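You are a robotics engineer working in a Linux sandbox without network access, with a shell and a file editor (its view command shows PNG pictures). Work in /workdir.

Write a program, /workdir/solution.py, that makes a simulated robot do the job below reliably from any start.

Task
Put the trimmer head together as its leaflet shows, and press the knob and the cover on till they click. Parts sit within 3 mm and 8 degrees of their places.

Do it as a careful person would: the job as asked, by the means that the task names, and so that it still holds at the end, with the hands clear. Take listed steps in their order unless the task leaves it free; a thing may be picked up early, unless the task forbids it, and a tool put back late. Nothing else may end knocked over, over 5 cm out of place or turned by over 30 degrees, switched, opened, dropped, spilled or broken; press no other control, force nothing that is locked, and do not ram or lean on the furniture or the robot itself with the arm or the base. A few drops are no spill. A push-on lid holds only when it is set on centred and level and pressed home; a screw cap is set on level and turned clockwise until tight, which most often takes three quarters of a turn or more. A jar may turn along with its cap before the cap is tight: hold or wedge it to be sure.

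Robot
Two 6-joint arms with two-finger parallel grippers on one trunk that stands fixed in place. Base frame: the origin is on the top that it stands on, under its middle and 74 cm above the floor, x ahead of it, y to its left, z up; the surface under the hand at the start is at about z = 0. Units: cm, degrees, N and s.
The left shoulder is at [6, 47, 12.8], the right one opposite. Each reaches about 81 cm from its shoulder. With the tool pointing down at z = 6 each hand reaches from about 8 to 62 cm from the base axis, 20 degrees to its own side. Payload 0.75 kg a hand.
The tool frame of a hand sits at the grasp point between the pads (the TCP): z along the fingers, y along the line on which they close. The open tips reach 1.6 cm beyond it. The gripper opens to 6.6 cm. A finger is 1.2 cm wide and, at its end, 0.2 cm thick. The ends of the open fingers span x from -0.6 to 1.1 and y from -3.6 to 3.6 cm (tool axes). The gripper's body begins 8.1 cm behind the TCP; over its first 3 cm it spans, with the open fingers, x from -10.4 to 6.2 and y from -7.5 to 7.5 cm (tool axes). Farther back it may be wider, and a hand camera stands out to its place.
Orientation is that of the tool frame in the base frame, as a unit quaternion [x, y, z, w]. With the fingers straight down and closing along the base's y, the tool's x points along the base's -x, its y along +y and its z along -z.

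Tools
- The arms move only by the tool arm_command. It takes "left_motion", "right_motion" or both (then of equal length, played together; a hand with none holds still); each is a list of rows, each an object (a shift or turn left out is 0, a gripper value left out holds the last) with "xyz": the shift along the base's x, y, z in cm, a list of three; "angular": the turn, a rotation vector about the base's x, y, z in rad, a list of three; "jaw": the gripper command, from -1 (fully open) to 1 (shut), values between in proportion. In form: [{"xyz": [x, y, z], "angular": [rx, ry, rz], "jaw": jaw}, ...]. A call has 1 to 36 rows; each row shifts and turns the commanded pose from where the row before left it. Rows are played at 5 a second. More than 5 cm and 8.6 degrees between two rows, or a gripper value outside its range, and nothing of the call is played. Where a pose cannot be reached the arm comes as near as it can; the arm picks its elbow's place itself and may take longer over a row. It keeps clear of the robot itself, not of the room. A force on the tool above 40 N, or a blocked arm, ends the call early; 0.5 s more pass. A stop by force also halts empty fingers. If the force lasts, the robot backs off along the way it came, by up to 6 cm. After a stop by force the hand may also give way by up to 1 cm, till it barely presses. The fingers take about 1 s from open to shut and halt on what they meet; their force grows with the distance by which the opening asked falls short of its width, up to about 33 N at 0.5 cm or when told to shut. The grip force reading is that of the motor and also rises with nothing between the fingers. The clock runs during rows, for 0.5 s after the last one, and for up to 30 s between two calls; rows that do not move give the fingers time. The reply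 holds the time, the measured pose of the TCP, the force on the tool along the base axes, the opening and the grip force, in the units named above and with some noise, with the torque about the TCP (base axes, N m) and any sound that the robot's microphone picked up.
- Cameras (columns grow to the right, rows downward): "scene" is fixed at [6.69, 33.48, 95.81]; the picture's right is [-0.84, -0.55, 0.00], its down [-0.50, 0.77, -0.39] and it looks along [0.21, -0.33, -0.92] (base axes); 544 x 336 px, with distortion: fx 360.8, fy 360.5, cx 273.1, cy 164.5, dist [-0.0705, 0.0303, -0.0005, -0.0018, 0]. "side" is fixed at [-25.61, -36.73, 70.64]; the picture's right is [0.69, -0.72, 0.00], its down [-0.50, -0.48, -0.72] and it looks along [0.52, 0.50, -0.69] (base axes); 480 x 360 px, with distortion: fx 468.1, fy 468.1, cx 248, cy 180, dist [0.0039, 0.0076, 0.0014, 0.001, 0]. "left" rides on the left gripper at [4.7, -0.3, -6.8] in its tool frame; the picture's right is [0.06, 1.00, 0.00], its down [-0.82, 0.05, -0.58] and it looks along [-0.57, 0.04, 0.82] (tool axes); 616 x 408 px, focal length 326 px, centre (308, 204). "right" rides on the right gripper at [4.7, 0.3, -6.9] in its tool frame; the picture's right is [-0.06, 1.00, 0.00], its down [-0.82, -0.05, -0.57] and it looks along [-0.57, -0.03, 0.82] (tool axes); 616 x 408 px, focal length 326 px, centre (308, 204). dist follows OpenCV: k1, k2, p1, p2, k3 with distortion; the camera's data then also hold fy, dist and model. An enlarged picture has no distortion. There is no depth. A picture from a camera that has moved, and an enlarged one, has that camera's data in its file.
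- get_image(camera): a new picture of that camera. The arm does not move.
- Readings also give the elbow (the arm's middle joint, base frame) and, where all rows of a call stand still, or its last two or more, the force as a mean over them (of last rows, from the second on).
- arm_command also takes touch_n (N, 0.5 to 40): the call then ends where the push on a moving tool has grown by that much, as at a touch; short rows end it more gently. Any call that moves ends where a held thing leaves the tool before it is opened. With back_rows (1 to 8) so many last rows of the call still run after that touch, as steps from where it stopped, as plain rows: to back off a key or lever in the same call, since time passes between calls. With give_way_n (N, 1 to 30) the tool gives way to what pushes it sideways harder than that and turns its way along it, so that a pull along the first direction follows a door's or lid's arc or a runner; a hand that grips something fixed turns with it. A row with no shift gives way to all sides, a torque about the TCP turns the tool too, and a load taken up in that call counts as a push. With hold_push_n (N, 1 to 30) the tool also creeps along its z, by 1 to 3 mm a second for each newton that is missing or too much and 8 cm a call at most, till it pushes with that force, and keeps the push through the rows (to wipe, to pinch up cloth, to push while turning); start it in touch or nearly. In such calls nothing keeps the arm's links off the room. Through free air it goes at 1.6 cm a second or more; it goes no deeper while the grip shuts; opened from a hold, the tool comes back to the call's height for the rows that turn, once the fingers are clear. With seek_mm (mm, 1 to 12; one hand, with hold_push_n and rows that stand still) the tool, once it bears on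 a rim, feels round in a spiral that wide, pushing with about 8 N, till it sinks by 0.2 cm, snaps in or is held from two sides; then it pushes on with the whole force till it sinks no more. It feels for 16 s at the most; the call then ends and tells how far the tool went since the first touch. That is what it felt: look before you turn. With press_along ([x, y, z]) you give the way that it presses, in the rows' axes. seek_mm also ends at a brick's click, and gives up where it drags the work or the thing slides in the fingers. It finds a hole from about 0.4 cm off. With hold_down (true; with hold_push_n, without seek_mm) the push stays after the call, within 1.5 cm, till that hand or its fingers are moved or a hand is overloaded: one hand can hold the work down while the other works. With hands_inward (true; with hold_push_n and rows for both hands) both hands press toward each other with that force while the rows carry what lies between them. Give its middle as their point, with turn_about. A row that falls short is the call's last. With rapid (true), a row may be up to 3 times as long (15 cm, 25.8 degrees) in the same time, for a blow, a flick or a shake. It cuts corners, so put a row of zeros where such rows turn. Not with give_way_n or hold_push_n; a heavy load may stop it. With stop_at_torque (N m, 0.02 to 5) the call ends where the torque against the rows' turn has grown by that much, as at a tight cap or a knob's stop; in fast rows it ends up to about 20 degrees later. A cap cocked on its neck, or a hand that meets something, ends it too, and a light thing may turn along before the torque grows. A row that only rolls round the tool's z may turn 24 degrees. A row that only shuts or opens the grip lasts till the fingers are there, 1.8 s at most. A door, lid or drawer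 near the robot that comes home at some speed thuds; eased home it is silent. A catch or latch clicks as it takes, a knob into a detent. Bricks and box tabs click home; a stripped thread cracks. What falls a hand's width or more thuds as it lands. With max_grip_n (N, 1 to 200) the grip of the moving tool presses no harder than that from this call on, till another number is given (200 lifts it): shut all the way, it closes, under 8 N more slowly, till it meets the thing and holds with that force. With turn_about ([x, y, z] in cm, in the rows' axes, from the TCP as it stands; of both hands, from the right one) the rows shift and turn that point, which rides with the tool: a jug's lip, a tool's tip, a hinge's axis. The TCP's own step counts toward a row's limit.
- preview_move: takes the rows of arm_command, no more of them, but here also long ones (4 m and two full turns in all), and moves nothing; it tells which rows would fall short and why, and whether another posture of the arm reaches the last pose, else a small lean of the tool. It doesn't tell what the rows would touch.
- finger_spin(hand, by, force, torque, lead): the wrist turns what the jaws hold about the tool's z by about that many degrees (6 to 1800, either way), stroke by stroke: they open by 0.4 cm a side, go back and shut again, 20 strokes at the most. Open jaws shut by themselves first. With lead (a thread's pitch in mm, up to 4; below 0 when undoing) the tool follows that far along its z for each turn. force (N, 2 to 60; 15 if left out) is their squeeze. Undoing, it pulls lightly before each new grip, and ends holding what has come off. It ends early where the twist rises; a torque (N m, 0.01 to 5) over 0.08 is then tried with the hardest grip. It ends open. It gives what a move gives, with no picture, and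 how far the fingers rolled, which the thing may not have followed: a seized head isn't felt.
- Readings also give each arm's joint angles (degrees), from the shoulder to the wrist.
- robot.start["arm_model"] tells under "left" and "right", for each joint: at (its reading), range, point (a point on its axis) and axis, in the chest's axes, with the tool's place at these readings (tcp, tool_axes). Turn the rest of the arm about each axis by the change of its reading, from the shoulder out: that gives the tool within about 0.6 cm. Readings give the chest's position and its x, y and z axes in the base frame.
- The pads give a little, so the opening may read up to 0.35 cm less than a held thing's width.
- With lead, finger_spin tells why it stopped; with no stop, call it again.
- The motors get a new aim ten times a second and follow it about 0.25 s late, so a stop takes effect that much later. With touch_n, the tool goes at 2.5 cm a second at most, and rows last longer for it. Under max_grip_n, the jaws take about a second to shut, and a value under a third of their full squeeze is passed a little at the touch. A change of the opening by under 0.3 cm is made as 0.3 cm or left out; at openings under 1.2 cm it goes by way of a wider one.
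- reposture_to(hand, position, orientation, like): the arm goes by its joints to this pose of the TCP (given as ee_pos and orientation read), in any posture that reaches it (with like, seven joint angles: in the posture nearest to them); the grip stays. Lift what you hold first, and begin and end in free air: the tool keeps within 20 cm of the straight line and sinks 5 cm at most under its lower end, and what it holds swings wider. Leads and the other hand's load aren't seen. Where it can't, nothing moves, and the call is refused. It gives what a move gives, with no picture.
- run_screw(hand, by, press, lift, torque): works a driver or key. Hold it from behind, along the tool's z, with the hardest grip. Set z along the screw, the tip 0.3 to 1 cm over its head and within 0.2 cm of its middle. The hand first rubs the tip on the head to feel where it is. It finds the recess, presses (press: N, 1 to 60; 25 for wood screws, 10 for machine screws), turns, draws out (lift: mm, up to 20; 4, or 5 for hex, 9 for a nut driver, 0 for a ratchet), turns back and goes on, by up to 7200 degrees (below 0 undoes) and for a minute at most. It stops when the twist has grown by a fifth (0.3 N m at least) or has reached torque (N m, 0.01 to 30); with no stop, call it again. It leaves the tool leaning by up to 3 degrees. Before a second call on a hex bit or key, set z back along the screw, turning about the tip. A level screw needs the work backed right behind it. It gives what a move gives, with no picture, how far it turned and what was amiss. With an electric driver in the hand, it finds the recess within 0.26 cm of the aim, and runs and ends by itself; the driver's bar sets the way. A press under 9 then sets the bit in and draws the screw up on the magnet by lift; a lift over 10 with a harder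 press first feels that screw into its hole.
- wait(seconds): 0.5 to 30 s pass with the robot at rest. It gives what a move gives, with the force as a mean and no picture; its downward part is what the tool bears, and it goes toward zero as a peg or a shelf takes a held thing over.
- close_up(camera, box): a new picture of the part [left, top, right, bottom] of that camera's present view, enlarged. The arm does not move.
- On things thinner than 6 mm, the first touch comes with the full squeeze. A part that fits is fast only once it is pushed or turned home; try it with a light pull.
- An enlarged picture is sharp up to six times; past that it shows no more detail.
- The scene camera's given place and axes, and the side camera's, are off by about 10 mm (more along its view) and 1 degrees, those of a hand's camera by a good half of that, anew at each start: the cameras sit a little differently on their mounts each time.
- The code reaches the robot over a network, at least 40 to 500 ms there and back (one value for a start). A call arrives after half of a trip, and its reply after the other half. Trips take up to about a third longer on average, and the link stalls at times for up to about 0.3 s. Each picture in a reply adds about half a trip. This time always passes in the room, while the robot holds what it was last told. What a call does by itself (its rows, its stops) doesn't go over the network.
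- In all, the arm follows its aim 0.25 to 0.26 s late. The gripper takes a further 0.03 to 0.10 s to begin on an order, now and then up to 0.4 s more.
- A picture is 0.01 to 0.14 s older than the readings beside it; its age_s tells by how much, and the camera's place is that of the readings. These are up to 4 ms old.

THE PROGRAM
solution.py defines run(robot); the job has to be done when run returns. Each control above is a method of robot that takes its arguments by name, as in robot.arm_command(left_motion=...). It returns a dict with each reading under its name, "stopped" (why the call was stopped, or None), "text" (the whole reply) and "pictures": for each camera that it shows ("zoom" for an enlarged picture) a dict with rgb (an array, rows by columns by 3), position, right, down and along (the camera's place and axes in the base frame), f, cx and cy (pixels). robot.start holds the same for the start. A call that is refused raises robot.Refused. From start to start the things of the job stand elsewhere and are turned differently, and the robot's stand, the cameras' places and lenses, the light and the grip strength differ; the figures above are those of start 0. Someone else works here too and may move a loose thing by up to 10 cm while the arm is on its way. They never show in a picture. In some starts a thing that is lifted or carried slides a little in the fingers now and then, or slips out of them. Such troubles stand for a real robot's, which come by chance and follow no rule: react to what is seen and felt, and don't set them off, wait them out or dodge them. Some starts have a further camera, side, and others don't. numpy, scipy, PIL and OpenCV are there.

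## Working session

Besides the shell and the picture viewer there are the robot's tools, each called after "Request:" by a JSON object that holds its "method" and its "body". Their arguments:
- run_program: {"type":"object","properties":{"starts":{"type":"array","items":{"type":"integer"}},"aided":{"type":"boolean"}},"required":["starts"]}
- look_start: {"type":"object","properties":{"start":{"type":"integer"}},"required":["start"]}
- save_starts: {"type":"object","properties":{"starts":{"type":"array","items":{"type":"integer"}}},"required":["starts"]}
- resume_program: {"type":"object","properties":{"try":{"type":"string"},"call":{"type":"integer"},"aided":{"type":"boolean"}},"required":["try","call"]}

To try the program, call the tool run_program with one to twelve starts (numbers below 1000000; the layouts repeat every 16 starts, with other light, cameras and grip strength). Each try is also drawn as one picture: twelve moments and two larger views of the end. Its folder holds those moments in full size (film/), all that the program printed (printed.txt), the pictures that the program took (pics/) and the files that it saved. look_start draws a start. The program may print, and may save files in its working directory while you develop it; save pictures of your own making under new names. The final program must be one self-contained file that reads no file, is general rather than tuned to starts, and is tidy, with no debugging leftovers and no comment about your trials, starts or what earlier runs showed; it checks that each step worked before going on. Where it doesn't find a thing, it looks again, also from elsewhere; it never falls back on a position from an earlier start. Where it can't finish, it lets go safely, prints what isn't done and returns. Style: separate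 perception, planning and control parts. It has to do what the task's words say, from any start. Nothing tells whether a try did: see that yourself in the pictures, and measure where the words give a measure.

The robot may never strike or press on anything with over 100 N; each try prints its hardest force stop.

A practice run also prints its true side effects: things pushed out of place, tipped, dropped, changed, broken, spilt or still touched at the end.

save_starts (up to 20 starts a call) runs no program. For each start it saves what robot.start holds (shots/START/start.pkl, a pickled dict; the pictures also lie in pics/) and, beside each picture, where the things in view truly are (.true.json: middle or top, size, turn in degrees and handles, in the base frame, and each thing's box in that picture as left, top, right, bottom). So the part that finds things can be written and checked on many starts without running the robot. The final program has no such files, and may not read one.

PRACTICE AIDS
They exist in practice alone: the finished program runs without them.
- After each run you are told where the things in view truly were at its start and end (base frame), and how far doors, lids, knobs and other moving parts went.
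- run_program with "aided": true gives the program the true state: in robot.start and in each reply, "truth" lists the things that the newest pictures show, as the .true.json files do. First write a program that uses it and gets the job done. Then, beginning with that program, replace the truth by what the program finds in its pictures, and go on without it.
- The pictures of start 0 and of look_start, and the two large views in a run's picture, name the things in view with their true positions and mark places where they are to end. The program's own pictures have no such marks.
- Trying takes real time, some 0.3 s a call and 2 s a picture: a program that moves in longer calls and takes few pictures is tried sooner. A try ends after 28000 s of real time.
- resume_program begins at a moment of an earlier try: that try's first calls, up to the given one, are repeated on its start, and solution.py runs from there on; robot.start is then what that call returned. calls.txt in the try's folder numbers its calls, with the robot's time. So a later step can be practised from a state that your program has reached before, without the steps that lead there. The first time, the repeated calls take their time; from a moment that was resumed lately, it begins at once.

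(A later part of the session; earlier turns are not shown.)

```bash
cd /workdir && cat src/a_geom.py src/b_shape.py src/c_parts.py
```

```text
import itertools
import re
from functools import cached_property, lru_cache, partial

import cv2
import numpy as np
from scipy.spatial.distance import cdist
from scipy.spatial.transform import Rotation

# ----------------------------------------------------------------------------
# Geometry: poses are 4 x 4 matrices, lengths are cm, angles are rad
# ----------------------------------------------------------------------------

DEG = np.pi / 180
UP = np.array([0.0, 0.0, 1.0])


def rot(vector):
    return cv2.Rodrigues(np.asarray(vector, float).reshape(3, 1))[0]


def rotvec(matrix):
    return Rotation.from_matrix(matrix).as_rotvec()


def pose(place=(0, 0, 0), turn=None):
    out = np.eye(4)
    out[:3, 3] = place
    if turn is not None:
        out[:3, :3] = turn
    return out


def upright(x, y, z=0.0, yaw=0.0):
    return pose((x, y, z), rot(UP * yaw))


def raised(a, height):
    return pose(UP * height) @ a


def inv(a):
    return pose(-a[:3, :3].T @ a[:3, 3], a[:3, :3].T)


def apply(a, points):
    return np.asarray(points, float) @ a[:3, :3].T + a[:3, 3]


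def twist(six):
    return pose(six[:3], rot(six[3:]))


def untwist(a):
    return np.r_[a[:3, 3], rotvec(a[:3, :3])]


def yaw_of(a):
    return np.arctan2(a[1, 0] - a[0, 1], a[0, 0] + a[1, 1])


def tilt_of(a):
    return np.arccos(np.clip(a[2, 2], -1, 1))


def lean_of(tool):
    return np.pi - tilt_of(tool)


def wrap(angle, period=2 * np.pi):
    return (angle + period / 2) % period - period / 2


def norm(vector):
    return float(np.linalg.norm(vector))


def unit(vector):
    vector = np.asarray(vector, float)
    return vector / np.maximum(np.linalg.norm(vector, axis=-1, keepdims=True), 1e-12)


def polar(radius, angle):
    return np.stack([radius * np.cos(angle), radius * np.sin(angle)], -1)


def lifted(points, z):
    points = np.asarray(points, float)
    return np.column_stack([points, np.broadcast_to(z, len(points))])


def squared_up(matrix):
    u, _, v = np.linalg.svd(matrix)
    return u @ v


def gap(a, b):
    """The shift and the turn, in the outer frame's axes, that take pose a to pose b."""
    return np.r_[b[:3, 3] - a[:3, 3], rotvec(b[:3, :3] @ a[:3, :3].T)]


def adjoint(a):
    """Carries a twist from a pose's own frame to the outer one."""
    out = np.zeros((6, 6))
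    out[:3, :3] = out[3:, 3:] = a[:3, :3]
    out[:3, 3:] = np.cross(a[:3, 3], a[:3, :3].T).T
    return out


class Shape:
    """A solid as a camera sees it: creases, round flanks, and faces that hide things."""

    def __init__(self):
        self.creases = np.zeros((0, 2, 3))
        self.flanks, self.wires = [], []
        self.faces = np.zeros((0, 3, 3))

    def line(self, points, closed=False):
        points = np.asarray(points, float)
        if closed:
            points = np.vstack([points, points[:1]])
        self.creases = np.vstack([self.creases, np.stack([points[:-1], points[1:]], 1)])

    def strip(self, a, b, closed=False):
        a, b = np.asarray(a, float), np.asarray(b, float)
        if closed:
            a, b = np.vstack([a, a[:1]]), np.vstack([b, b[:1]])
        self.faces = np.vstack([self.faces, np.stack([a[:-1], a[1:], b[1:]], 1),
                                np.stack([a[:-1], b[1:], b[:-1]], 1)])

    def prism(self, foot, top, lines=True, corners=None):
        """A convex solid between two outlines."""
        foot, top = np.asarray(foot, float), np.asarray(top, float)
        self.strip(foot, top, closed=True)
        for outline in (foot, top):
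            self.strip(outline[1:], outline[[0] * (len(outline) - 1)])
            if lines:
                self.line(outline, closed=True)
        if lines:
            for k in range(len(foot)) if corners is None else corners:
                self.line([foot[k], top[k]])

    def box(self, low, high, lines=True):
        outline = [(low[0], low[1]), (high[0], low[1]), (high[0], high[1]), (low[0], high[1])]
        self.prism(lifted(outline, low[2]), lifted(outline, high[2]), lines)

    def ring(self, radius, z):
        self.line(lifted(polar(radius, np.arange(72) * 5 * DEG), z), closed=True)

    def turned(self, profile, rings, flanks=()):
        """A solid of revolution from (radius, z) points; rings and flanks index into them."""
        around = np.arange(36) * 10 * DEG
        circles = [lifted(polar(r, around), z) for r, z in profile]
        for a, b in zip(circles, circles[1:]):
            self.strip(a, b, closed=True)
        for k in rings:
            self.ring(*profile[k])
        self.flanks += [(*profile[k], *profile[k + 1]) for k in flanks]

    def wire(self, points, radius):
        """A round wire that runs about level."""
        self.wires.append((points, radius))
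        across = unit(np.cross(np.gradient(points, axis=0), UP))
        lines = [points + 0.9 * radius * way for way in (across, UP, -across, -UP, across)]
        for a, b in zip(lines, lines[1:]):
            self.strip(a, b)

    def add(self, other, place):
        """Takes in another shape; one with round flanks must share this one's axis."""
        self.creases = np.vstack([self.creases, apply(place, other.creases)])
        self.faces = np.vstack([self.faces, apply(place, other.faces)])
        self.wires += [(apply(place, points), radius) for points, radius in other.wires]
        self.flanks += [(r0, z0 + place[2, 3], r1, z1 + place[2, 3]) for r0, z0, r1, z1 in other.flanks]

    def segments(self, eye):
        """The creases and the outlines of the round faces, for an eye in the shape's frame."""
        out = [self.creases]
        for points, radius in self.wires:
            across = radius * unit(np.cross(np.gradient(points, axis=0), points - eye))
            out += [np.stack([line[:-1], line[1:]], 1) for line in (points + across, points - across)]
        away, bearing = np.hypot(eye[0], eye[1]), np.arctan2(eye[1], eye[0])
        for r0, z0, r1, z1 in self.flanks:
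            ratio = (r0 + (r1 - r0) * (eye[2] - z0) / (z1 - z0)) / max(away, 1e-6)
            spread = np.arccos(np.clip(ratio, -1, 1))
            for angle in (bearing + spread, bearing - spread):
                foot = np.r_[polar(r0, angle), z0]
                out.append([[foot, np.r_[polar(r1, angle), z1] if abs(ratio) < 1 else foot]])
        return np.concatenate(out)


def housing_shape():
    """The x axis runs through the eyelet slots; the notches for the cover lie on the y axis."""
    shape, rim, floor = Shape(), 3.8, 0.4
    for mirror in [(1, 1), (1, -1), (-1, 1), (-1, -1)]:
        walls, slots, notches = [], [], []
        for radius, flat, corner, foot in [(5.2, 5.05, 1.24, 0), (4.8, 4.65, 1.19, floor)]:
            notch = np.arccos(1.06 / radius)
            arc = polar(radius, np.linspace(np.arctan2(corner, flat), notch, 14))
            walls.append(np.vstack([(flat, 0.74), arc]) * mirror)
            slots.append(np.array([(flat, 0), (flat, 0.74)]) * mirror)
            notches.append(polar(radius, np.linspace(np.pi / 2, notch, 4)) * mirror)
            for outline, top in [(walls[-1], rim), (slots[-1], 2.0), (notches[-1], 2.9)]:
                shape.strip(lifted(outline, top), lifted(outline, foot))
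                shape.line(lifted(outline, foot))
        for (outer, inner), top in [(walls, rim), (slots, 2.0), (notches, 2.9)]:
            shape.line(lifted(np.vstack([outer, inner[::-1]]), top), closed=top == rim)
            shape.strip(lifted(outer, top), lifted(inner, top))
            if top < rim:
                cheek = lifted([outer[-1], inner[-1]], top), lifted([outer[-1], inner[-1]], rim)
                shape.strip(*cheek)
                for edge in zip(*cheek):
                    shape.line(edge)
    shape.turned([(0, floor), (4.85, floor)], [])
    shape.flanks.append((5.2, 0, 5.2, 2.9))
    post = polar(0.855, np.arange(6) * 60 * DEG)
    shape.prism(lifted(post, floor), lifted(post, 1.38), lines=False)
    shape.line(lifted(post, 1.38), closed=True)
    shape.turned([(0.74, 1.38), (0.6, 1.56), (0, 1.56)], [1])
    return shape


def eyelet_shape():
    """Two flanges with a web between them; the line's hole runs along x."""
    shape = Shape()
    for x0, x1, half, corner in [(-0.24, 0.24, 0.705, 0.05), (0.24, 0.487, 1.0, 0.18), (-0.24, -0.487, 1.0, 0.18)]:
        centres = np.array([(1, 1), (-1, 1), (-1, -1), (1, -1)]) * (half - corner, 0.9 - corner) + (0, 0.9)
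        outline = np.vstack([polar(corner, (k + np.linspace(0, 1, 4)) * np.pi / 2) + c for k, c in enumerate(centres)])
        shape.prism(*(np.roll(lifted(outline, x), 1, axis=1) for x in (x0, x1)), corners=[])
        shape.wires += [(np.array([(x0, y, z), (x1, y, z)]), corner) for y, z in centres]
    for x in (-0.488, 0.488):
        shape.line(np.roll(lifted(polar(0.315, np.arange(24) * 15 * DEG) + (0, 0.9), x), 1, axis=1), closed=True)
    x, y, _ = shape.creases.mean(1).T
    flush = (np.abs(x) < 0.3) & (np.abs(y) < 0.1)
    shape.creases = shape.creases[~flush]
    return shape


def turned_shape(profile, rings, flanks):
    shape = Shape()
    shape.turned(profile, rings, flanks)
    return shape


def cover_shape():
    """The y axis runs through the two tabs and the pads that mark them."""
    shape = turned_shape([(2.305, 1.1), (4.9, 1.1), (4.9, 0.8), (5.2, 0.8), (5.2, 1.28), (2.7, 1.28), (2.7, 2.58),
                          (2.305, 2.58), (2.305, 1.1)], [0, 3, 4, 5, 6, 7], [3, 5])
    arc = np.linspace(-0.193, 0.193, 5) + np.pi / 2
    for side in (1, -1):
        shape.line(lifted(np.array([(0.67, 5.1), (0.67, 4.27), (-0.67, 4.27), (-0.67, 5.1)]) * side, 1.32))
        tab = np.vstack([polar(5.2, arc), polar(4.84, arc[::-1])]) * side
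        shape.prism(lifted(tab, 0), lifted(tab, 0.8), lines=False)
        shape.line(lifted(tab, 0), closed=True)
        for k in (0, 4, 5, 9):
            shape.line([[*tab[k], 0], [*tab[k], 0.8]])
    return shape


def spring_shape():
    shape, turns = Shape(), np.arange(73) / 12
    heights = np.interp(turns, [0, 0.917, 5.083, 6], [0.122, 0.305, 2.295, 2.478])
    shape.wire(lifted(polar(0.896, turns * 2 * np.pi), heights), 0.101)
    return shape


def hub_shape():
    return turned_shape([(0, 0), (1.3, 0), (1.3, 2.18), (1.14, 2.18), (1.054, 2.11), (1.054, 1.41), (0, 1.41)],
                        [1, 2, 3, 4, 5], [1])


def spool_shape():
    return turned_shape([(0, 3), (1.364, 3), (1.364, 0.16), (1.51, 0), (4.15, 0), (4.15, 0.32), (3.8, 0.32), (3.8, 2.3),
                         (4.15, 2.3), (4.15, 2.61), (1.7, 2.61), (1.7, 4.17), (1.55, 4.32), (0, 4.32)],
                        [2, 3, 4, 5, 8, 9, 10, 11, 12], [4, 8, 10])


def knob_shape():
    return turned_shape([(0, 1.7), (1.75, 1.7), (1.75, 0), (2.6, 0), (2.6, 0.19), (2.2, 0.19), (2.2, 2.3), (2.046, 2.62),
                         (1.2, 2.76), (0, 2.8)], [3, 4, 5, 7], [3, 5, 6])


def finger_shape(opening):
    """Both fingers, in the tool's frame."""
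    shape = Shape()
    for side in (1, -1):
        def point(x, up, out=0.0):
            return x, side * (0.506 * opening - 0.027 + 0.099 * up + out), 1.6 - up

        def section(up, half, thick):
            return np.array([point(half, up), point(-half, up), point(-half, up, thick), point(half, up, thick)])

        tip, knuckle = section(0, 0.507, 0.163), section(4, 1.62, 1.6)
        shape.prism(tip, knuckle, lines=False)
        shape.line(tip, closed=True)
        for k in (0, 1, 3):
            shape.line([tip[k], knuckle[k]])
        shape.line([point(0.63, 3.98, -0.002), point(0, 1.78, -0.002), point(-1.11, 5.78, -0.002)])
        sections = [knuckle, section(4.9, 1.9, 2.05), section(5.5, 2.8, 2.3), section(7.5, 2.9, 2.2)]
        for a, b in zip(sections, sections[1:]):
            shape.prism(a, b, lines=False)
    slant = pose((0.36, 0, 1.6), rot([0, 4.4 * DEG, 0])) @ pose((0, 0, -1.6))
    shape.faces, shape.creases = apply(slant, shape.faces), apply(slant, shape.creases)
    return shape


def hand_hull(opening):
    """Points all over the hand's outside, in the tool's frame."""
    sections = [(0, 0.51, 0.16), (0.7, 0.7, 0.41), (1.4, 0.9, 0.67), (2.2, 1.12, 0.95), (3, 1.35, 1.24), (4, 1.62, 1.6),
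                (5.5, 2.8, 2.3), (7.5, 2.9, 2.2)]
    points = [(0.36 - 0.077 * up + along * half, side * (opening / 2 + 0.1 * up + out), 1.6 - up)
              for up, half, thick in sections for along in (-1, 0, 1) for side in (1, -1) for out in (0, thick)]
    for xs, ys, zs in [((-3.5, 0, 3.5), (-7.7, -4, 0, 4, 7.7), (-7.8, -12)), ((-10.6, -7), (-2.7, 2.7), (-9, -14)),
                       ((4, 6.4), (-1.4, 1.4), (-6, -9)), ((-4.5, 4.5), (-4.5, 4.5), (-17, -23))]:
        points += itertools.product(xs, ys, zs)
    return np.array(points)


TIP = np.array([0.33, 0, 1.6])
WIDEST = 6.6


class Grasp:
    """A way to hold a part: its pose in the tool's frame, its width between the pads, and how ill it suits."""

    def __init__(self, tips, width, yaw, lean, play, cost):
        turn = rot(UP * yaw) @ rot([0, lean, 0]) @ np.diag([-1.0, 1, -1])
        self.hold = inv(pose(np.add(tips, 0.4 * abs(np.sin(lean)) * UP) - turn @ TIP, turn))
        self.width, self.opening, self.cost = width, min(width + 2 * play, WIDEST), cost


def grasps(tips, width, yaws=(0,), most=50, play=1.0, cost=0.0):
    """Grasps that lean by up to so many degrees about the line on which the fingers close."""
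    return [Grasp(tips, width, yaw * DEG, lean * DEG, play, cost) for yaw in yaws for lean in range(-most, most + 1, 10)]


def spins(count):
    return [upright(0, 0, 0, 2 * np.pi * k / count) for k in range(count)]


class Kind:
    """A kind of part.

    bulk: rings (inner radius, outer radius, foot, top) that enclose it
    alike: the poses in which it is the same as in its own
    period: the turn about its axis after which it looks the same; None for any
    seats: its poses in the housing's frame
    entry: how far above its seat it first meets the other parts
    turns: the turns about its axis, in degrees, to try while it is held up on the way in
    lean: by how many degrees the tool may lean while it is fitted
    """

    def __init__(self, name, shape, colour, bulk, alike, holds, period=None, seats=(), entry=0.0, turns=(0, 0),
                 lean=20, flips=False, clicks=False):
        self.name, self.shape, self.colour, self.bulk = name, shape, colour, np.array(bulk, float)
        self.grasps, self.period, self.seats, self.entry = holds, period, seats, entry
        self.turns, self.lean, self.clicks = np.radians(turns), lean * DEG, clicks
        self.radius, self.height = self.bulk[:, 1].max(), self.bulk[:, 3].max()
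        self.middle = UP * self.height / 2
        flip = pose(UP * self.height, rot([np.pi, 0, 0]))
        self.alike = alike + [flip @ other for other in alike] * flips
        self.hull = np.vstack([lifted(polar(radius, np.arange(16) * np.pi / 8), z)
                               for _, radius, foot, top in bulk for z in (foot, top)] + [np.zeros(3)])

    def resting(self, at, turn=np.eye(3)):
        """Its pose on the bench, turned like this and with its middle over a point."""
        return pose(np.r_[at[:2] - (turn @ self.middle)[:2], -self.lowest(pose(turn=turn))], turn)

    def lowest(self, place):
        return place[2, 3] + (self.shape.faces @ place[2, :3]).min()

    def highest(self, place):
        return place[2, 3] + (self.shape.faces @ place[2, :3]).max()

    def standing(self, at):
        """Guesses at its pose when upright; large parts need but one, since their round edges fit in any turn."""
        yaws = np.arange(12) * self.period / 12 if self.period and self.radius < 3 else [0.0]
        return [upright(at[0], at[1], 0, yaw) for yaw in yaws]

    def toppled(self, at):
        """Guesses at its pose when it has fallen over."""
        side = rot([0, np.pi / 2, 0])
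        if self is EYELET:
            turns = [(side, 12, np.pi), (rot([np.pi / 2, 0, 0]), 12, np.pi)]
        elif self is SPRING:
            turns = [(side @ spin[:3, :3], 12, np.pi) for spin in spins(3)]
        else:
            turns = [(side @ side, 1, 0), (side, 24, 2 * np.pi)] if self.radius < 3 else []
        return [self.resting(at, rot(UP * span * k / count) @ turn) for turn, count, span in turns for k in range(count)]


HOUSING = Kind("housing", housing_shape(), "black", [(4.65, 5.2, 0, 3.8), (0, 5.2, 0, 0.4), (0, 0.86, 0, 1.56)], spins(2),
               sum((grasps([*polar(5.0, at * DEG), 2.1], 0.4, [at + 90, at - 90], 30, 0.7) for at in (30, 58, 122, 150)), []),
               np.pi)
EYELET = Kind("eyelet", eyelet_shape(), "metal", [(0, 1.0, 0, 1.8)], spins(2),
              grasps(0.6 * UP, 0.975, [90]) + grasps(0.6 * UP, 2.0) + grasps(0.6 * UP, 1.15, [72, 108], cost=12), np.pi,
              [upright(4.85, 0, 2.0), upright(-4.85, 0, 2.0)], 1.8, lean=30, flips=True)
HUB = Kind("hub", hub_shape(), "metal", [(0, 1.3, 0, 2.2)], spins(24), grasps(0.8 * UP, 2.6, play=0.8),
           None, [upright(0, 0, 0.4)], 1.16, range(-32, 33, 4))
SPRING = Kind("spring", spring_shape(), "metal", [(0, 1.0, 0, 2.6)], spins(24), grasps(1.2 * UP, 2.0, play=0.8),
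              2 * np.pi, [upright(0, 0, 1.81)], 0.77, flips=True)
SPOOL = Kind("spool", spool_shape(), "white", [(0, 4.15, 0, 2.6), (0, 1.7, 0, 4.3)], spins(24), grasps(2.95 * UP, 3.4, most=40),
             None, [upright(0, 0, 0.95)], 3.46, (0, 6, -6, 6, -6))
KNOB = Kind("knob", knob_shape(), "orange", [(0, 2.6, 0, 0.2), (0, 2.2, 0, 2.8)], spins(24), grasps(0.9 * UP, 4.4),
            None, [upright(0, 0, 3.56)], 1.75, clicks=True)
COVER = Kind("cover", cover_shape(), "blue", [(0, 5.2, 0, 1.3), (0, 2.7, 0, 2.6)], spins(2),
             grasps(1.6 * UP, 5.4, range(0, 180, 30), 40), np.pi, [upright(0, 0, 3.0)], 2.3,
             (0, 1.5, -1.5, 3, -3), clicks=True)
LEAFLET_HALF_WIDTH, LEAFLET_HEIGHT, LEAFLET_SLOPE = 21.0, 26.5, 0.506
STEPS = [(kind, seat) for kind in (EYELET, HUB, SPRING, SPOOL, KNOB, COVER) for seat in kind.seats]
```

```bash
cd /workdir && cat src/d_fit.py src/e_chain.py src/f_survey.py
```

```text
class Picture:
    """A camera picture with its projection and its gradients."""

    PAD = 160

    def __init__(self, data):
        self.rgb = data["rgb"]
        self.focal = np.array([data["f"], data.get("fy", data["f"])], float)
        self.centre = np.array([data["cx"], data["cy"]], float) - 0.5
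        self.dist = np.asarray(data["dist"], float) if "dist" in data else None
        self.size = np.array(self.rgb.shape[1::-1])
        self.told = pose(data["position"], squared_up(np.column_stack([data["right"], data["down"], data["along"]])))

    def project(self, points):
        """Pixels of points given in the camera's frame."""
        points = np.asarray(points, float)
        flat = points[..., :2] / np.maximum(points[..., 2:], 0.1)
        if self.dist is not None:
            r2 = np.minimum((flat ** 2).sum(-1, keepdims=True), 1.5)
            flat = flat * (1 + self.dist[0] * r2 + self.dist[1] * r2 ** 2)
        return flat * self.focal + self.centre

    def rays(self, pixels):
        flat = (np.asarray(pixels, float) - self.centre) / self.focal
        if self.dist is not None:
            bent = flat
            for _ in range(6):
                r2 = (flat ** 2).sum(-1, keepdims=True)
                flat = bent / (1 + self.dist[0] * r2 + self.dist[1] * r2 ** 2)
        return np.concatenate([flat, np.ones_like(flat[..., :1])], -1)

    def inside(self, pixels, margin=0):
        return ((pixels >= margin) & (pixels <= self.size - 1 - margin)).all(-1)

    @cached_property
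    def tone(self):
        """Brightness and two colour differences, on a scale that favours the dark."""
        root = np.sqrt(self.rgb.astype(np.float32) + 6) * 16
        mix = np.float32([[0.3, 0.5, 0.2], [0.5, 0, -0.5], [-0.25, 0.5, -0.25]])
        return cv2.GaussianBlur(cv2.transform(root, mix), (0, 0), 0.8)

    def colours(self, pixels, image=None):
        pixels = np.asarray(pixels, np.float32)
        shape = pixels.shape[:-1]
        pixels = pixels.reshape(len(pixels), -1, 2)
        image = self.tone if image is None else image
        out = cv2.remap(image, pixels, None, cv2.INTER_LINEAR, borderMode=cv2.BORDER_REPLICATE)
        return out.reshape(*shape, -1)


@lru_cache(maxsize=2)
def edge_maps(picture, blur):
    """The strength of a picture's sharp edges in each of eight directions, widened by `blur` pixels and padded."""
    sharp = cv2.GaussianBlur(picture.tone, (0, 0), 0.9) - cv2.GaussianBlur(picture.tone, (0, 0), 4.0)
    gx, gy = (cv2.Sobel(sharp, cv2.CV_32F, *d, scale=0.125) for d in ((1, 0), (0, 1)))
    xx, yy, xy = (gx * gx).sum(2), (gy * gy).sum(2), (gx * gy).sum(2)
    strength = np.hypot(xx - yy, 2 * xy)
    strength /= strength + max(0.5, 8 * float(np.median(strength)))
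    angle = np.arctan2(2 * xy, xx - yy) / 2
    disc = cv2.getStructuringElement(cv2.MORPH_ELLIPSE, (2 * blur + 1,) * 2)
    maps = (cv2.dilate(strength * np.cos(angle - k * np.pi / 8) ** 8, disc) for k in range(8))
    return [np.pad(cv2.GaussianBlur(edges, (0, 0), 0.5 + blur / 2), Picture.PAD) for edges in maps]


def hidden(points, faces, slack=0.06):
    """Which points lie behind a face; all are given in the camera's frame."""
    out, faces = np.zeros(len(points), bool), faces[(faces[:, :, 2] > 0.5).all(1)]
    if not len(faces) or not len(points):
        return out
    sides = np.cross(faces, np.roll(faces, -1, 1))
    volume = np.einsum("ij,ij->i", sides[:, 0], faces[:, 2])
    keep = np.abs(volume) > 1e-7
    sides = (sides[keep] / volume[keep, None, None]).astype(np.float32)
    corners, spots = (faces[keep, :, :2] / faces[keep, :, 2:]).T, points[:, :2] / np.maximum(points[:, 2:], 0.1)
    low, high, count = corners.min(1), corners.max(1), int(np.sqrt(len(points) / 80)) + 1
    for strip in np.array_split(np.argsort(spots[:, 0]), count):
        for tile in np.array_split(strip[np.argsort(spots[strip, 1])], count):
            near = ((low <= spots[tile].max(0)[:, None]) & (high >= spots[tile].min(0)[:, None])).all(0)
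            here = points[tile].astype(np.float32)
            a, b, c = (here @ sides[near, k].T for k in range(3))
            out[tile] = ((a >= 0) & (b >= 0) & (c >= 0) & (a + b + c > 1 + slack / here[:, 2:])).any(1)
    return out


class Outline:
    """Points on the edges of a shape that a picture should show, with the shape at `place`."""

    def __init__(self, picture, shape, place, screens=None, spacing=5.0):
        segments = shape.segments(inv(place)[:3, 3])
        ends = apply(place, segments)
        pixels = picture.project(ends)
        length = np.linalg.norm(pixels[:, 1] - pixels[:, 0], axis=1)
        length = np.minimum(length, 3000) * (ends[:, :, 2] > 1).all(1)
        run = np.r_[0, np.cumsum(length)]
        at = np.arange(spacing / 2, run[-1], spacing)
        index = np.searchsorted(run, at, "right") - 1
        share = ((at - run[index]) / length[index])[:, None]
        points = segments[index, 0] * (1 - share) + segments[index, 1] * share
        along = unit(pixels[index, 1] - pixels[index, 0])
        normals = along[:, ::-1] * (1, -1)
        seen = apply(place, points)
        keep = np.flatnonzero(picture.inside(picture.project(seen), 3))
        keep = keep[~hidden(seen[keep], apply(place, shape.faces))]
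        if screens is not None and len(screens):
            step = np.column_stack([normals[keep], np.zeros(len(keep))])
            step *= 4 * seen[keep, 2:] / picture.focal[0]
            both = hidden(np.vstack([seen[keep] + step, seen[keep] - step]), screens, 0.1)
            keep = keep[~both.reshape(2, -1).any(0)]
        self.picture, self.index, self.share = picture, index[keep], share[keep]
        self.points, self.normals = points[keep], normals[keep]
        self.pixels = picture.project(seen[keep])

    def __len__(self):
        return len(self.points)

    @property
    def weights(self):
        """Each point's share of the outline; edges that fall on one line in the picture count once."""
        apart = cdist(self.pixels, self.pixels, "sqeuclidean").astype(np.float32)
        weights = 1 / np.exp(-apart / 24).sum(1)
        return weights / weights.sum()

    def search(self, reach):
        """Finds the edges of the picture that cross each normal within `reach` pixels."""
        steps = np.arange(-int(reach) - 4, int(reach) + 5)
        line = self.pixels[:, None] + steps[:, None] * self.normals[:, None]
        along = (self.normals[:, ::-1] * (1, -1))[:, None]
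        profile = sum(self.picture.colours(line + k * along) for k in (-3, -1.5, 0, 1.5, 3)) / 5
        slope = np.linalg.norm(profile[:, 2:] - profile[:, :-2], axis=2) / 2
        before, here, after = slope[:, 2:-4], slope[:, 3:-3], slope[:, 4:-2]
        peak = (here > before) & (here >= after)
        bend = np.minimum(before - 2 * here + after, -1e-6)
        self.offsets = steps[4:-4] + np.clip((before - after) / (2 * bend), -0.5, 0.5)
        sharp = np.maximum(here - np.minimum(slope[:, :-6], slope[:, 6:]), 0) ** 2
        self.strengths = peak * sharp / (sharp + 2.0) * (1 + np.log1p(here / 4))

    def misses(self, place, sigma):
        """Each point's way to its edge in pixels, and how much to trust that."""
        moved = self.picture.project(apply(place, self.points)) - self.pixels
        gaps = self.offsets - (moved * self.normals).sum(1, keepdims=True)
        weights = self.strengths * np.exp(-0.5 * (gaps / sigma) ** 2)
        total = weights.sum(1)
        return (weights * gaps).sum(1) / (total + 1e-9), total / (total + 0.35)

    def jacobian(self, place):
        """The points' motion along their normals for a twist in the shape's frame."""
        seen = apply(place, self.points)
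        pull = self.normals * self.picture.focal / seen[:, 2:]
        pull = np.column_stack([pull, -(pull * seen[:, :2]).sum(1) / seen[:, 2]]) @ place[:3, :3]
        return np.column_stack([pull, np.cross(self.points, pull)])

    def best_shift(self, reach, blur):
        """The shift in the picture at which the most edges match, and their share."""
        reach = int(min(reach, Picture.PAD))
        maps = edge_maps(self.picture, blur)
        which = np.round(np.arctan2(self.normals[:, 1], self.normals[:, 0]) * 8 / np.pi)
        total = np.zeros((2 * reach + 1,) * 2, np.float32)
        corners = np.round(self.pixels).astype(int) + Picture.PAD - reach
        for (u, v), k, weight in zip(corners, which.astype(int) % 8, self.weights):
            total += weight * maps[k][v:v + 2 * reach + 1, u:u + 2 * reach + 1]
        v, u = np.unravel_index(total.argmax(), total.shape)
        return np.array([u, v]) - reach, total[v, u]


def slid(picture, place, shift, pivot):
    """The pose that shows the same view of a shape, `shift` pixels farther in the picture."""
    a = unit(apply(place, pivot))
    b = unit(picture.rays(picture.project(apply(place, pivot)) + shift))
    return pose(turn=rot(np.cross(a, b))) @ place


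class Fit:
    """A shape's pose in a camera's frame, with the share of its edges that the pictures bear out."""

    def __init__(self, place, share, count, information):
        self.place, self.share, self.count, self.information = place, share, count, information
        self.found = self.picture = self.kind = None

    @property
    def evidence(self):
        """By how many edge points the picture speaks for the fit."""
        return (self.share - 0.5) * self.count


def fit_edges(picture, shape, place, prior, stiffness, screens=None):
    """Moves a shape onto the edges of a picture, while a spring of this stiffness draws it to `prior`."""
    information = stiffness
    for sigma in (5, 3, 2, 1.2):
        outline = Outline(picture, shape, place, screens)
        if len(outline) < 8:
            return Fit(place, 0.0, 0, stiffness)
        outline.search(3 * sigma + 2)
        for _ in range(8):
            miss, trust = outline.misses(place, sigma)
            jacobian = outline.jacobian(place)
            weighted = jacobian.T * (trust / (2.0 + sigma ** 2))
            information = stiffness + weighted @ jacobian
            pull = stiffness @ untwist(inv(place) @ prior) + weighted @ miss
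            place = place @ twist(1.3 * np.linalg.solve(information, pull))
    return Fit(place, float(outline.misses(place, 1.2)[1] @ outline.weights), len(outline), information)


def search(picture, shape, guesses, reach, screens=None, blur=3):
    """Slides each guessed pose to where it matches best within `reach` pixels: (score, pose, guess), the best first."""
    found = []
    for guess in guesses:
        outline = Outline(picture, shape, guess, screens, spacing=7)
        if len(outline) >= 8:
            shift, score = outline.best_shift(reach, blur)
            found.append((score, slid(picture, guess, shift, outline.points.mean(0)), guess))
    return sorted(found, key=lambda entry: -entry[0])


def spun(picture, shape, place, screens):
    """The pose, turned about its own axis to where its edges match best."""
    def match(turned):
        return Outline(picture, shape, turned, screens, spacing=4).best_shift(0, 2)[1]

    place = max((place @ spin for spin in spins(72)[:36]), key=match)
    return max((place @ spin @ upright(0, 0, 0, k * DEG) for spin in spins(2) for k in range(-5, 6)), key=match)


class Chain:
    """One arm's six joints, as the robot describes them."""

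    USED = [0, 1, 3, 4, 5, 6]

    def __init__(self, start, side):
        model = start["arm_model"][side]
        chest = pose(start["chest position"], np.transpose(start["chest axes"]))
        self.points = apply(chest, np.array(model["point"])[self.USED])
        self.axes = unit(np.array(model["axis"])[self.USED] @ chest[:3, :3].T)
        self.tool = chest @ pose(model["tcp"], squared_up(np.transpose(model["tool_axes"])))
        self.limits = np.radians(model["range"])[self.USED]
        self.tool, self.points, self.axes = self.forward(-np.radians(model["at"])[self.USED])
        self.shoulder, self.wrist = self.points[1], apply(inv(self.tool), self.points[4])

    def forward(self, angles):
        """The tool's pose, and a point and the direction of each joint's axis."""
        link, points, axes = np.eye(4), np.zeros((6, 3)), np.zeros((6, 3))
        for k, (point, axis) in enumerate(zip(self.points, self.axes)):
            points[k], axes[k] = apply(link, point), link[:3, :3] @ axis
            turn = rot(axis * angles[k])
            link = link @ pose(point - turn @ point, turn)
        return link @ self.tool, points, axes

    def at(self, angles):
        return self.forward(angles)[0]

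    def jacobian(self, angles, point=(0, 0, 0)):
        """Shift of a point of the tool, and the tool's turn, for each joint."""
        tool, points, axes = self.forward(angles)
        return np.vstack([np.cross(axes, apply(tool, point) - points).T, axes.T])

    def solve(self, target):
        """The joint angles for a pose, with the elbow up, or None beyond the arm's length."""
        def turn_between(a, b, axis):
            return np.arctan2(np.cross(a, b) @ axis, a @ b - (a @ axis) * (b @ axis))

        goal = apply(target, self.wrist) - self.shoulder
        upper, lower = self.points[2] - self.shoulder, self.points[4] - self.points[2]
        bend = (goal @ goal - upper @ upper - lower @ lower) / (2 * norm(upper) * norm(lower))
        if abs(bend) >= 1:
            return None
        waist = turn_between(np.cross(self.axes[1], UP), goal, self.axes[0])
        elbow = np.arccos(bend) - turn_between(upper, lower, self.axes[2])
        link = rot(self.axes[0] * waist)
        stretch = upper + rot(self.axes[2] * elbow) @ lower
        shoulder = turn_between(stretch, goal @ link, self.axes[1])
        link = link @ rot(self.axes[1] * (shoulder + elbow))
        rest = link.T @ target[:3, :3] @ self.tool[:3, :3].T
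        roll, across, spin = self.axes[3:]
        pitch = np.arccos(np.clip(spin @ rest @ spin, -1, 1))
        forearm = turn_between(rot(across * pitch) @ spin, rest @ spin, roll)
        rest = (rot(roll * forearm) @ rot(across * pitch)).T @ rest
        angles = np.array([waist, shoulder, elbow, forearm, pitch, turn_between(across, rest @ across, spin)])
        return angles + np.linalg.lstsq(self.jacobian(angles), gap(self.at(angles), target), rcond=1e-3)[0]

    def agree(self, angles, tool):
        """The joint angles that agree best with rounded angles and a rounded pose of the tool."""
        weights = 1 / np.r_[[0.012] * 3, [0.06 * DEG] * 3, [0.05 * DEG] * 6]
        system = np.vstack([self.jacobian(angles), np.eye(6)]) * weights[:, None]
        miss = np.r_[gap(self.at(angles), tool), np.zeros(6)] * weights
        return angles + np.linalg.lstsq(system, miss, rcond=None)[0]

    def read(self, reply, side):
        turn = Rotation.from_quat(reply[side + "_orientation"]).as_matrix()
        return self.agree(np.radians(reply[side + "_joint angles"])[self.USED], pose(reply[side + "_ee_pos"], turn))


class Stay:
    """The housing, for as long as it rests in one place."""

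    SPREAD = np.array([3, 3, 0.01, 0.001, 0.001, 1])

    def __init__(self, place):
        self.place = place

    @property
    def level(self):
        return upright(*self.place[:2, 3], 0, yaw_of(self.place))


class Calibration:
    """How one arm and its camera differ from what the readings tell."""

    SPREAD = np.r_[np.radians([1.5, 0.7, 0.7, 3, 3, 3]), [0.25] * 3, [0.4 * DEG] * 3, [0.5] * 3, [0.5 * DEG] * 3]

    def __init__(self, chain, mount):
        self.chain, self.given_mount = chain, mount
        self.set(np.zeros(18))

    def set(self, values):
        self.values, self.zeros = values, values[:6]
        foot = pose(self.chain.shoulder)
        self.stand = foot @ twist(values[6:12]) @ inv(foot)
        self.mount = self.given_mount @ twist(values[12:])

    def tool(self, angles):
        return self.stand @ self.chain.at(angles + self.zeros)

    def angles(self, tool):
        """The readings at which the tool truly has a pose, or None."""
        angles = self.chain.solve(inv(self.stand) @ tool)
        return None if angles is None else angles - self.zeros

    def eye(self, angles):
        """The camera's pose, and its twist in the base frame for each calibration value."""
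        tool, points, axes = self.chain.forward(angles + self.zeros)
        eye = self.stand @ tool @ self.mount
        joints = adjoint(self.stand) @ np.vstack([np.cross(points, axes).T, axes.T])
        return eye, np.hstack([joints, adjoint(pose(self.chain.shoulder)), adjoint(eye)])


class Survey:
    """Adjusts the arms' calibrations and the parts' poses to all that the hand cameras have seen."""

    FLOOR = np.diag(np.r_[[0.03] * 3, [0.003] * 3] ** 2)

    def __init__(self, calibrations):
        self.calibrations, self.sightings = calibrations, []

    def add(self, calibration, angles, fit, stay=None):
        """Takes in a sighting of a resting part or, with no stay, of the hand's own fingers."""
        weight = np.linalg.inv(np.linalg.inv(fit.information) + self.FLOOR * (1 if stay else 3))
        self.sightings.append((calibration, angles, fit.place, weight, stay))
        self.adjust()

    def merge(self, old, new):
        """Takes two stays to be one, if the part can't have been moved between them; tells whether it did."""
        flip = min(HOUSING.alike, key=lambda alike: norm(gap(old.place @ alike, new.place)[3:]))
        apart = gap(old.place @ flip, new.place)
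        if norm(apart[:3]) > 3 or norm(apart[3:]) > 10 * DEG:
            return False
        turn = adjoint(flip)
        self.sightings = [(calibration, angles, seen @ flip, turn.T @ weight @ turn, new) if stay is old else
                          (calibration, angles, seen, weight, stay)
                          for calibration, angles, seen, weight, stay in self.sightings]
        self.adjust(8)
        return True

    def adjust(self, rounds=3):
        stays = list(dict.fromkeys(s[4] for s in self.sightings if s[4]))
        first = 18 * len(self.calibrations)
        slots = {c: np.arange(18) + 18 * k for k, c in enumerate(self.calibrations)}
        slots.update({s: np.arange(6) + first + 6 * k for k, s in enumerate(stays)})
        for _ in range(rounds):
            priors = [(-c.values, c.SPREAD) for c in self.calibrations]
            priors += [(untwist(inv(s.place) @ s.level), s.SPREAD) for s in stays]
            misses, spreads = map(np.concatenate, zip(*priors))
            stiffness, pull = np.diag(spreads ** -2.0), misses * spreads ** -2.0
            for calibration, angles, seen, weight, stay in self.sightings:
                if stay:
                    eye, motion = calibration.eye(angles)
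                    miss = untwist(inv(stay.place) @ eye @ seen)
                    jacobian = np.hstack([-adjoint(inv(stay.place)) @ motion, np.eye(6)])
                    index = np.r_[slots[calibration], slots[stay]]
                else:
                    miss = untwist(calibration.mount @ seen)
                    jacobian, index = -adjoint(calibration.mount), slots[calibration][12:]
                weighted = jacobian.T @ weight / (1 + miss @ weight @ miss / 40)
                stiffness[np.ix_(index, index)] += weighted @ jacobian
                pull[index] += weighted @ miss
            step = np.linalg.solve(stiffness, pull)
            for calibration in self.calibrations:
                calibration.set(calibration.values + step[slots[calibration]])
            for stay in stays:
                stay.place = stay.place @ twist(step[slots[stay]])
```

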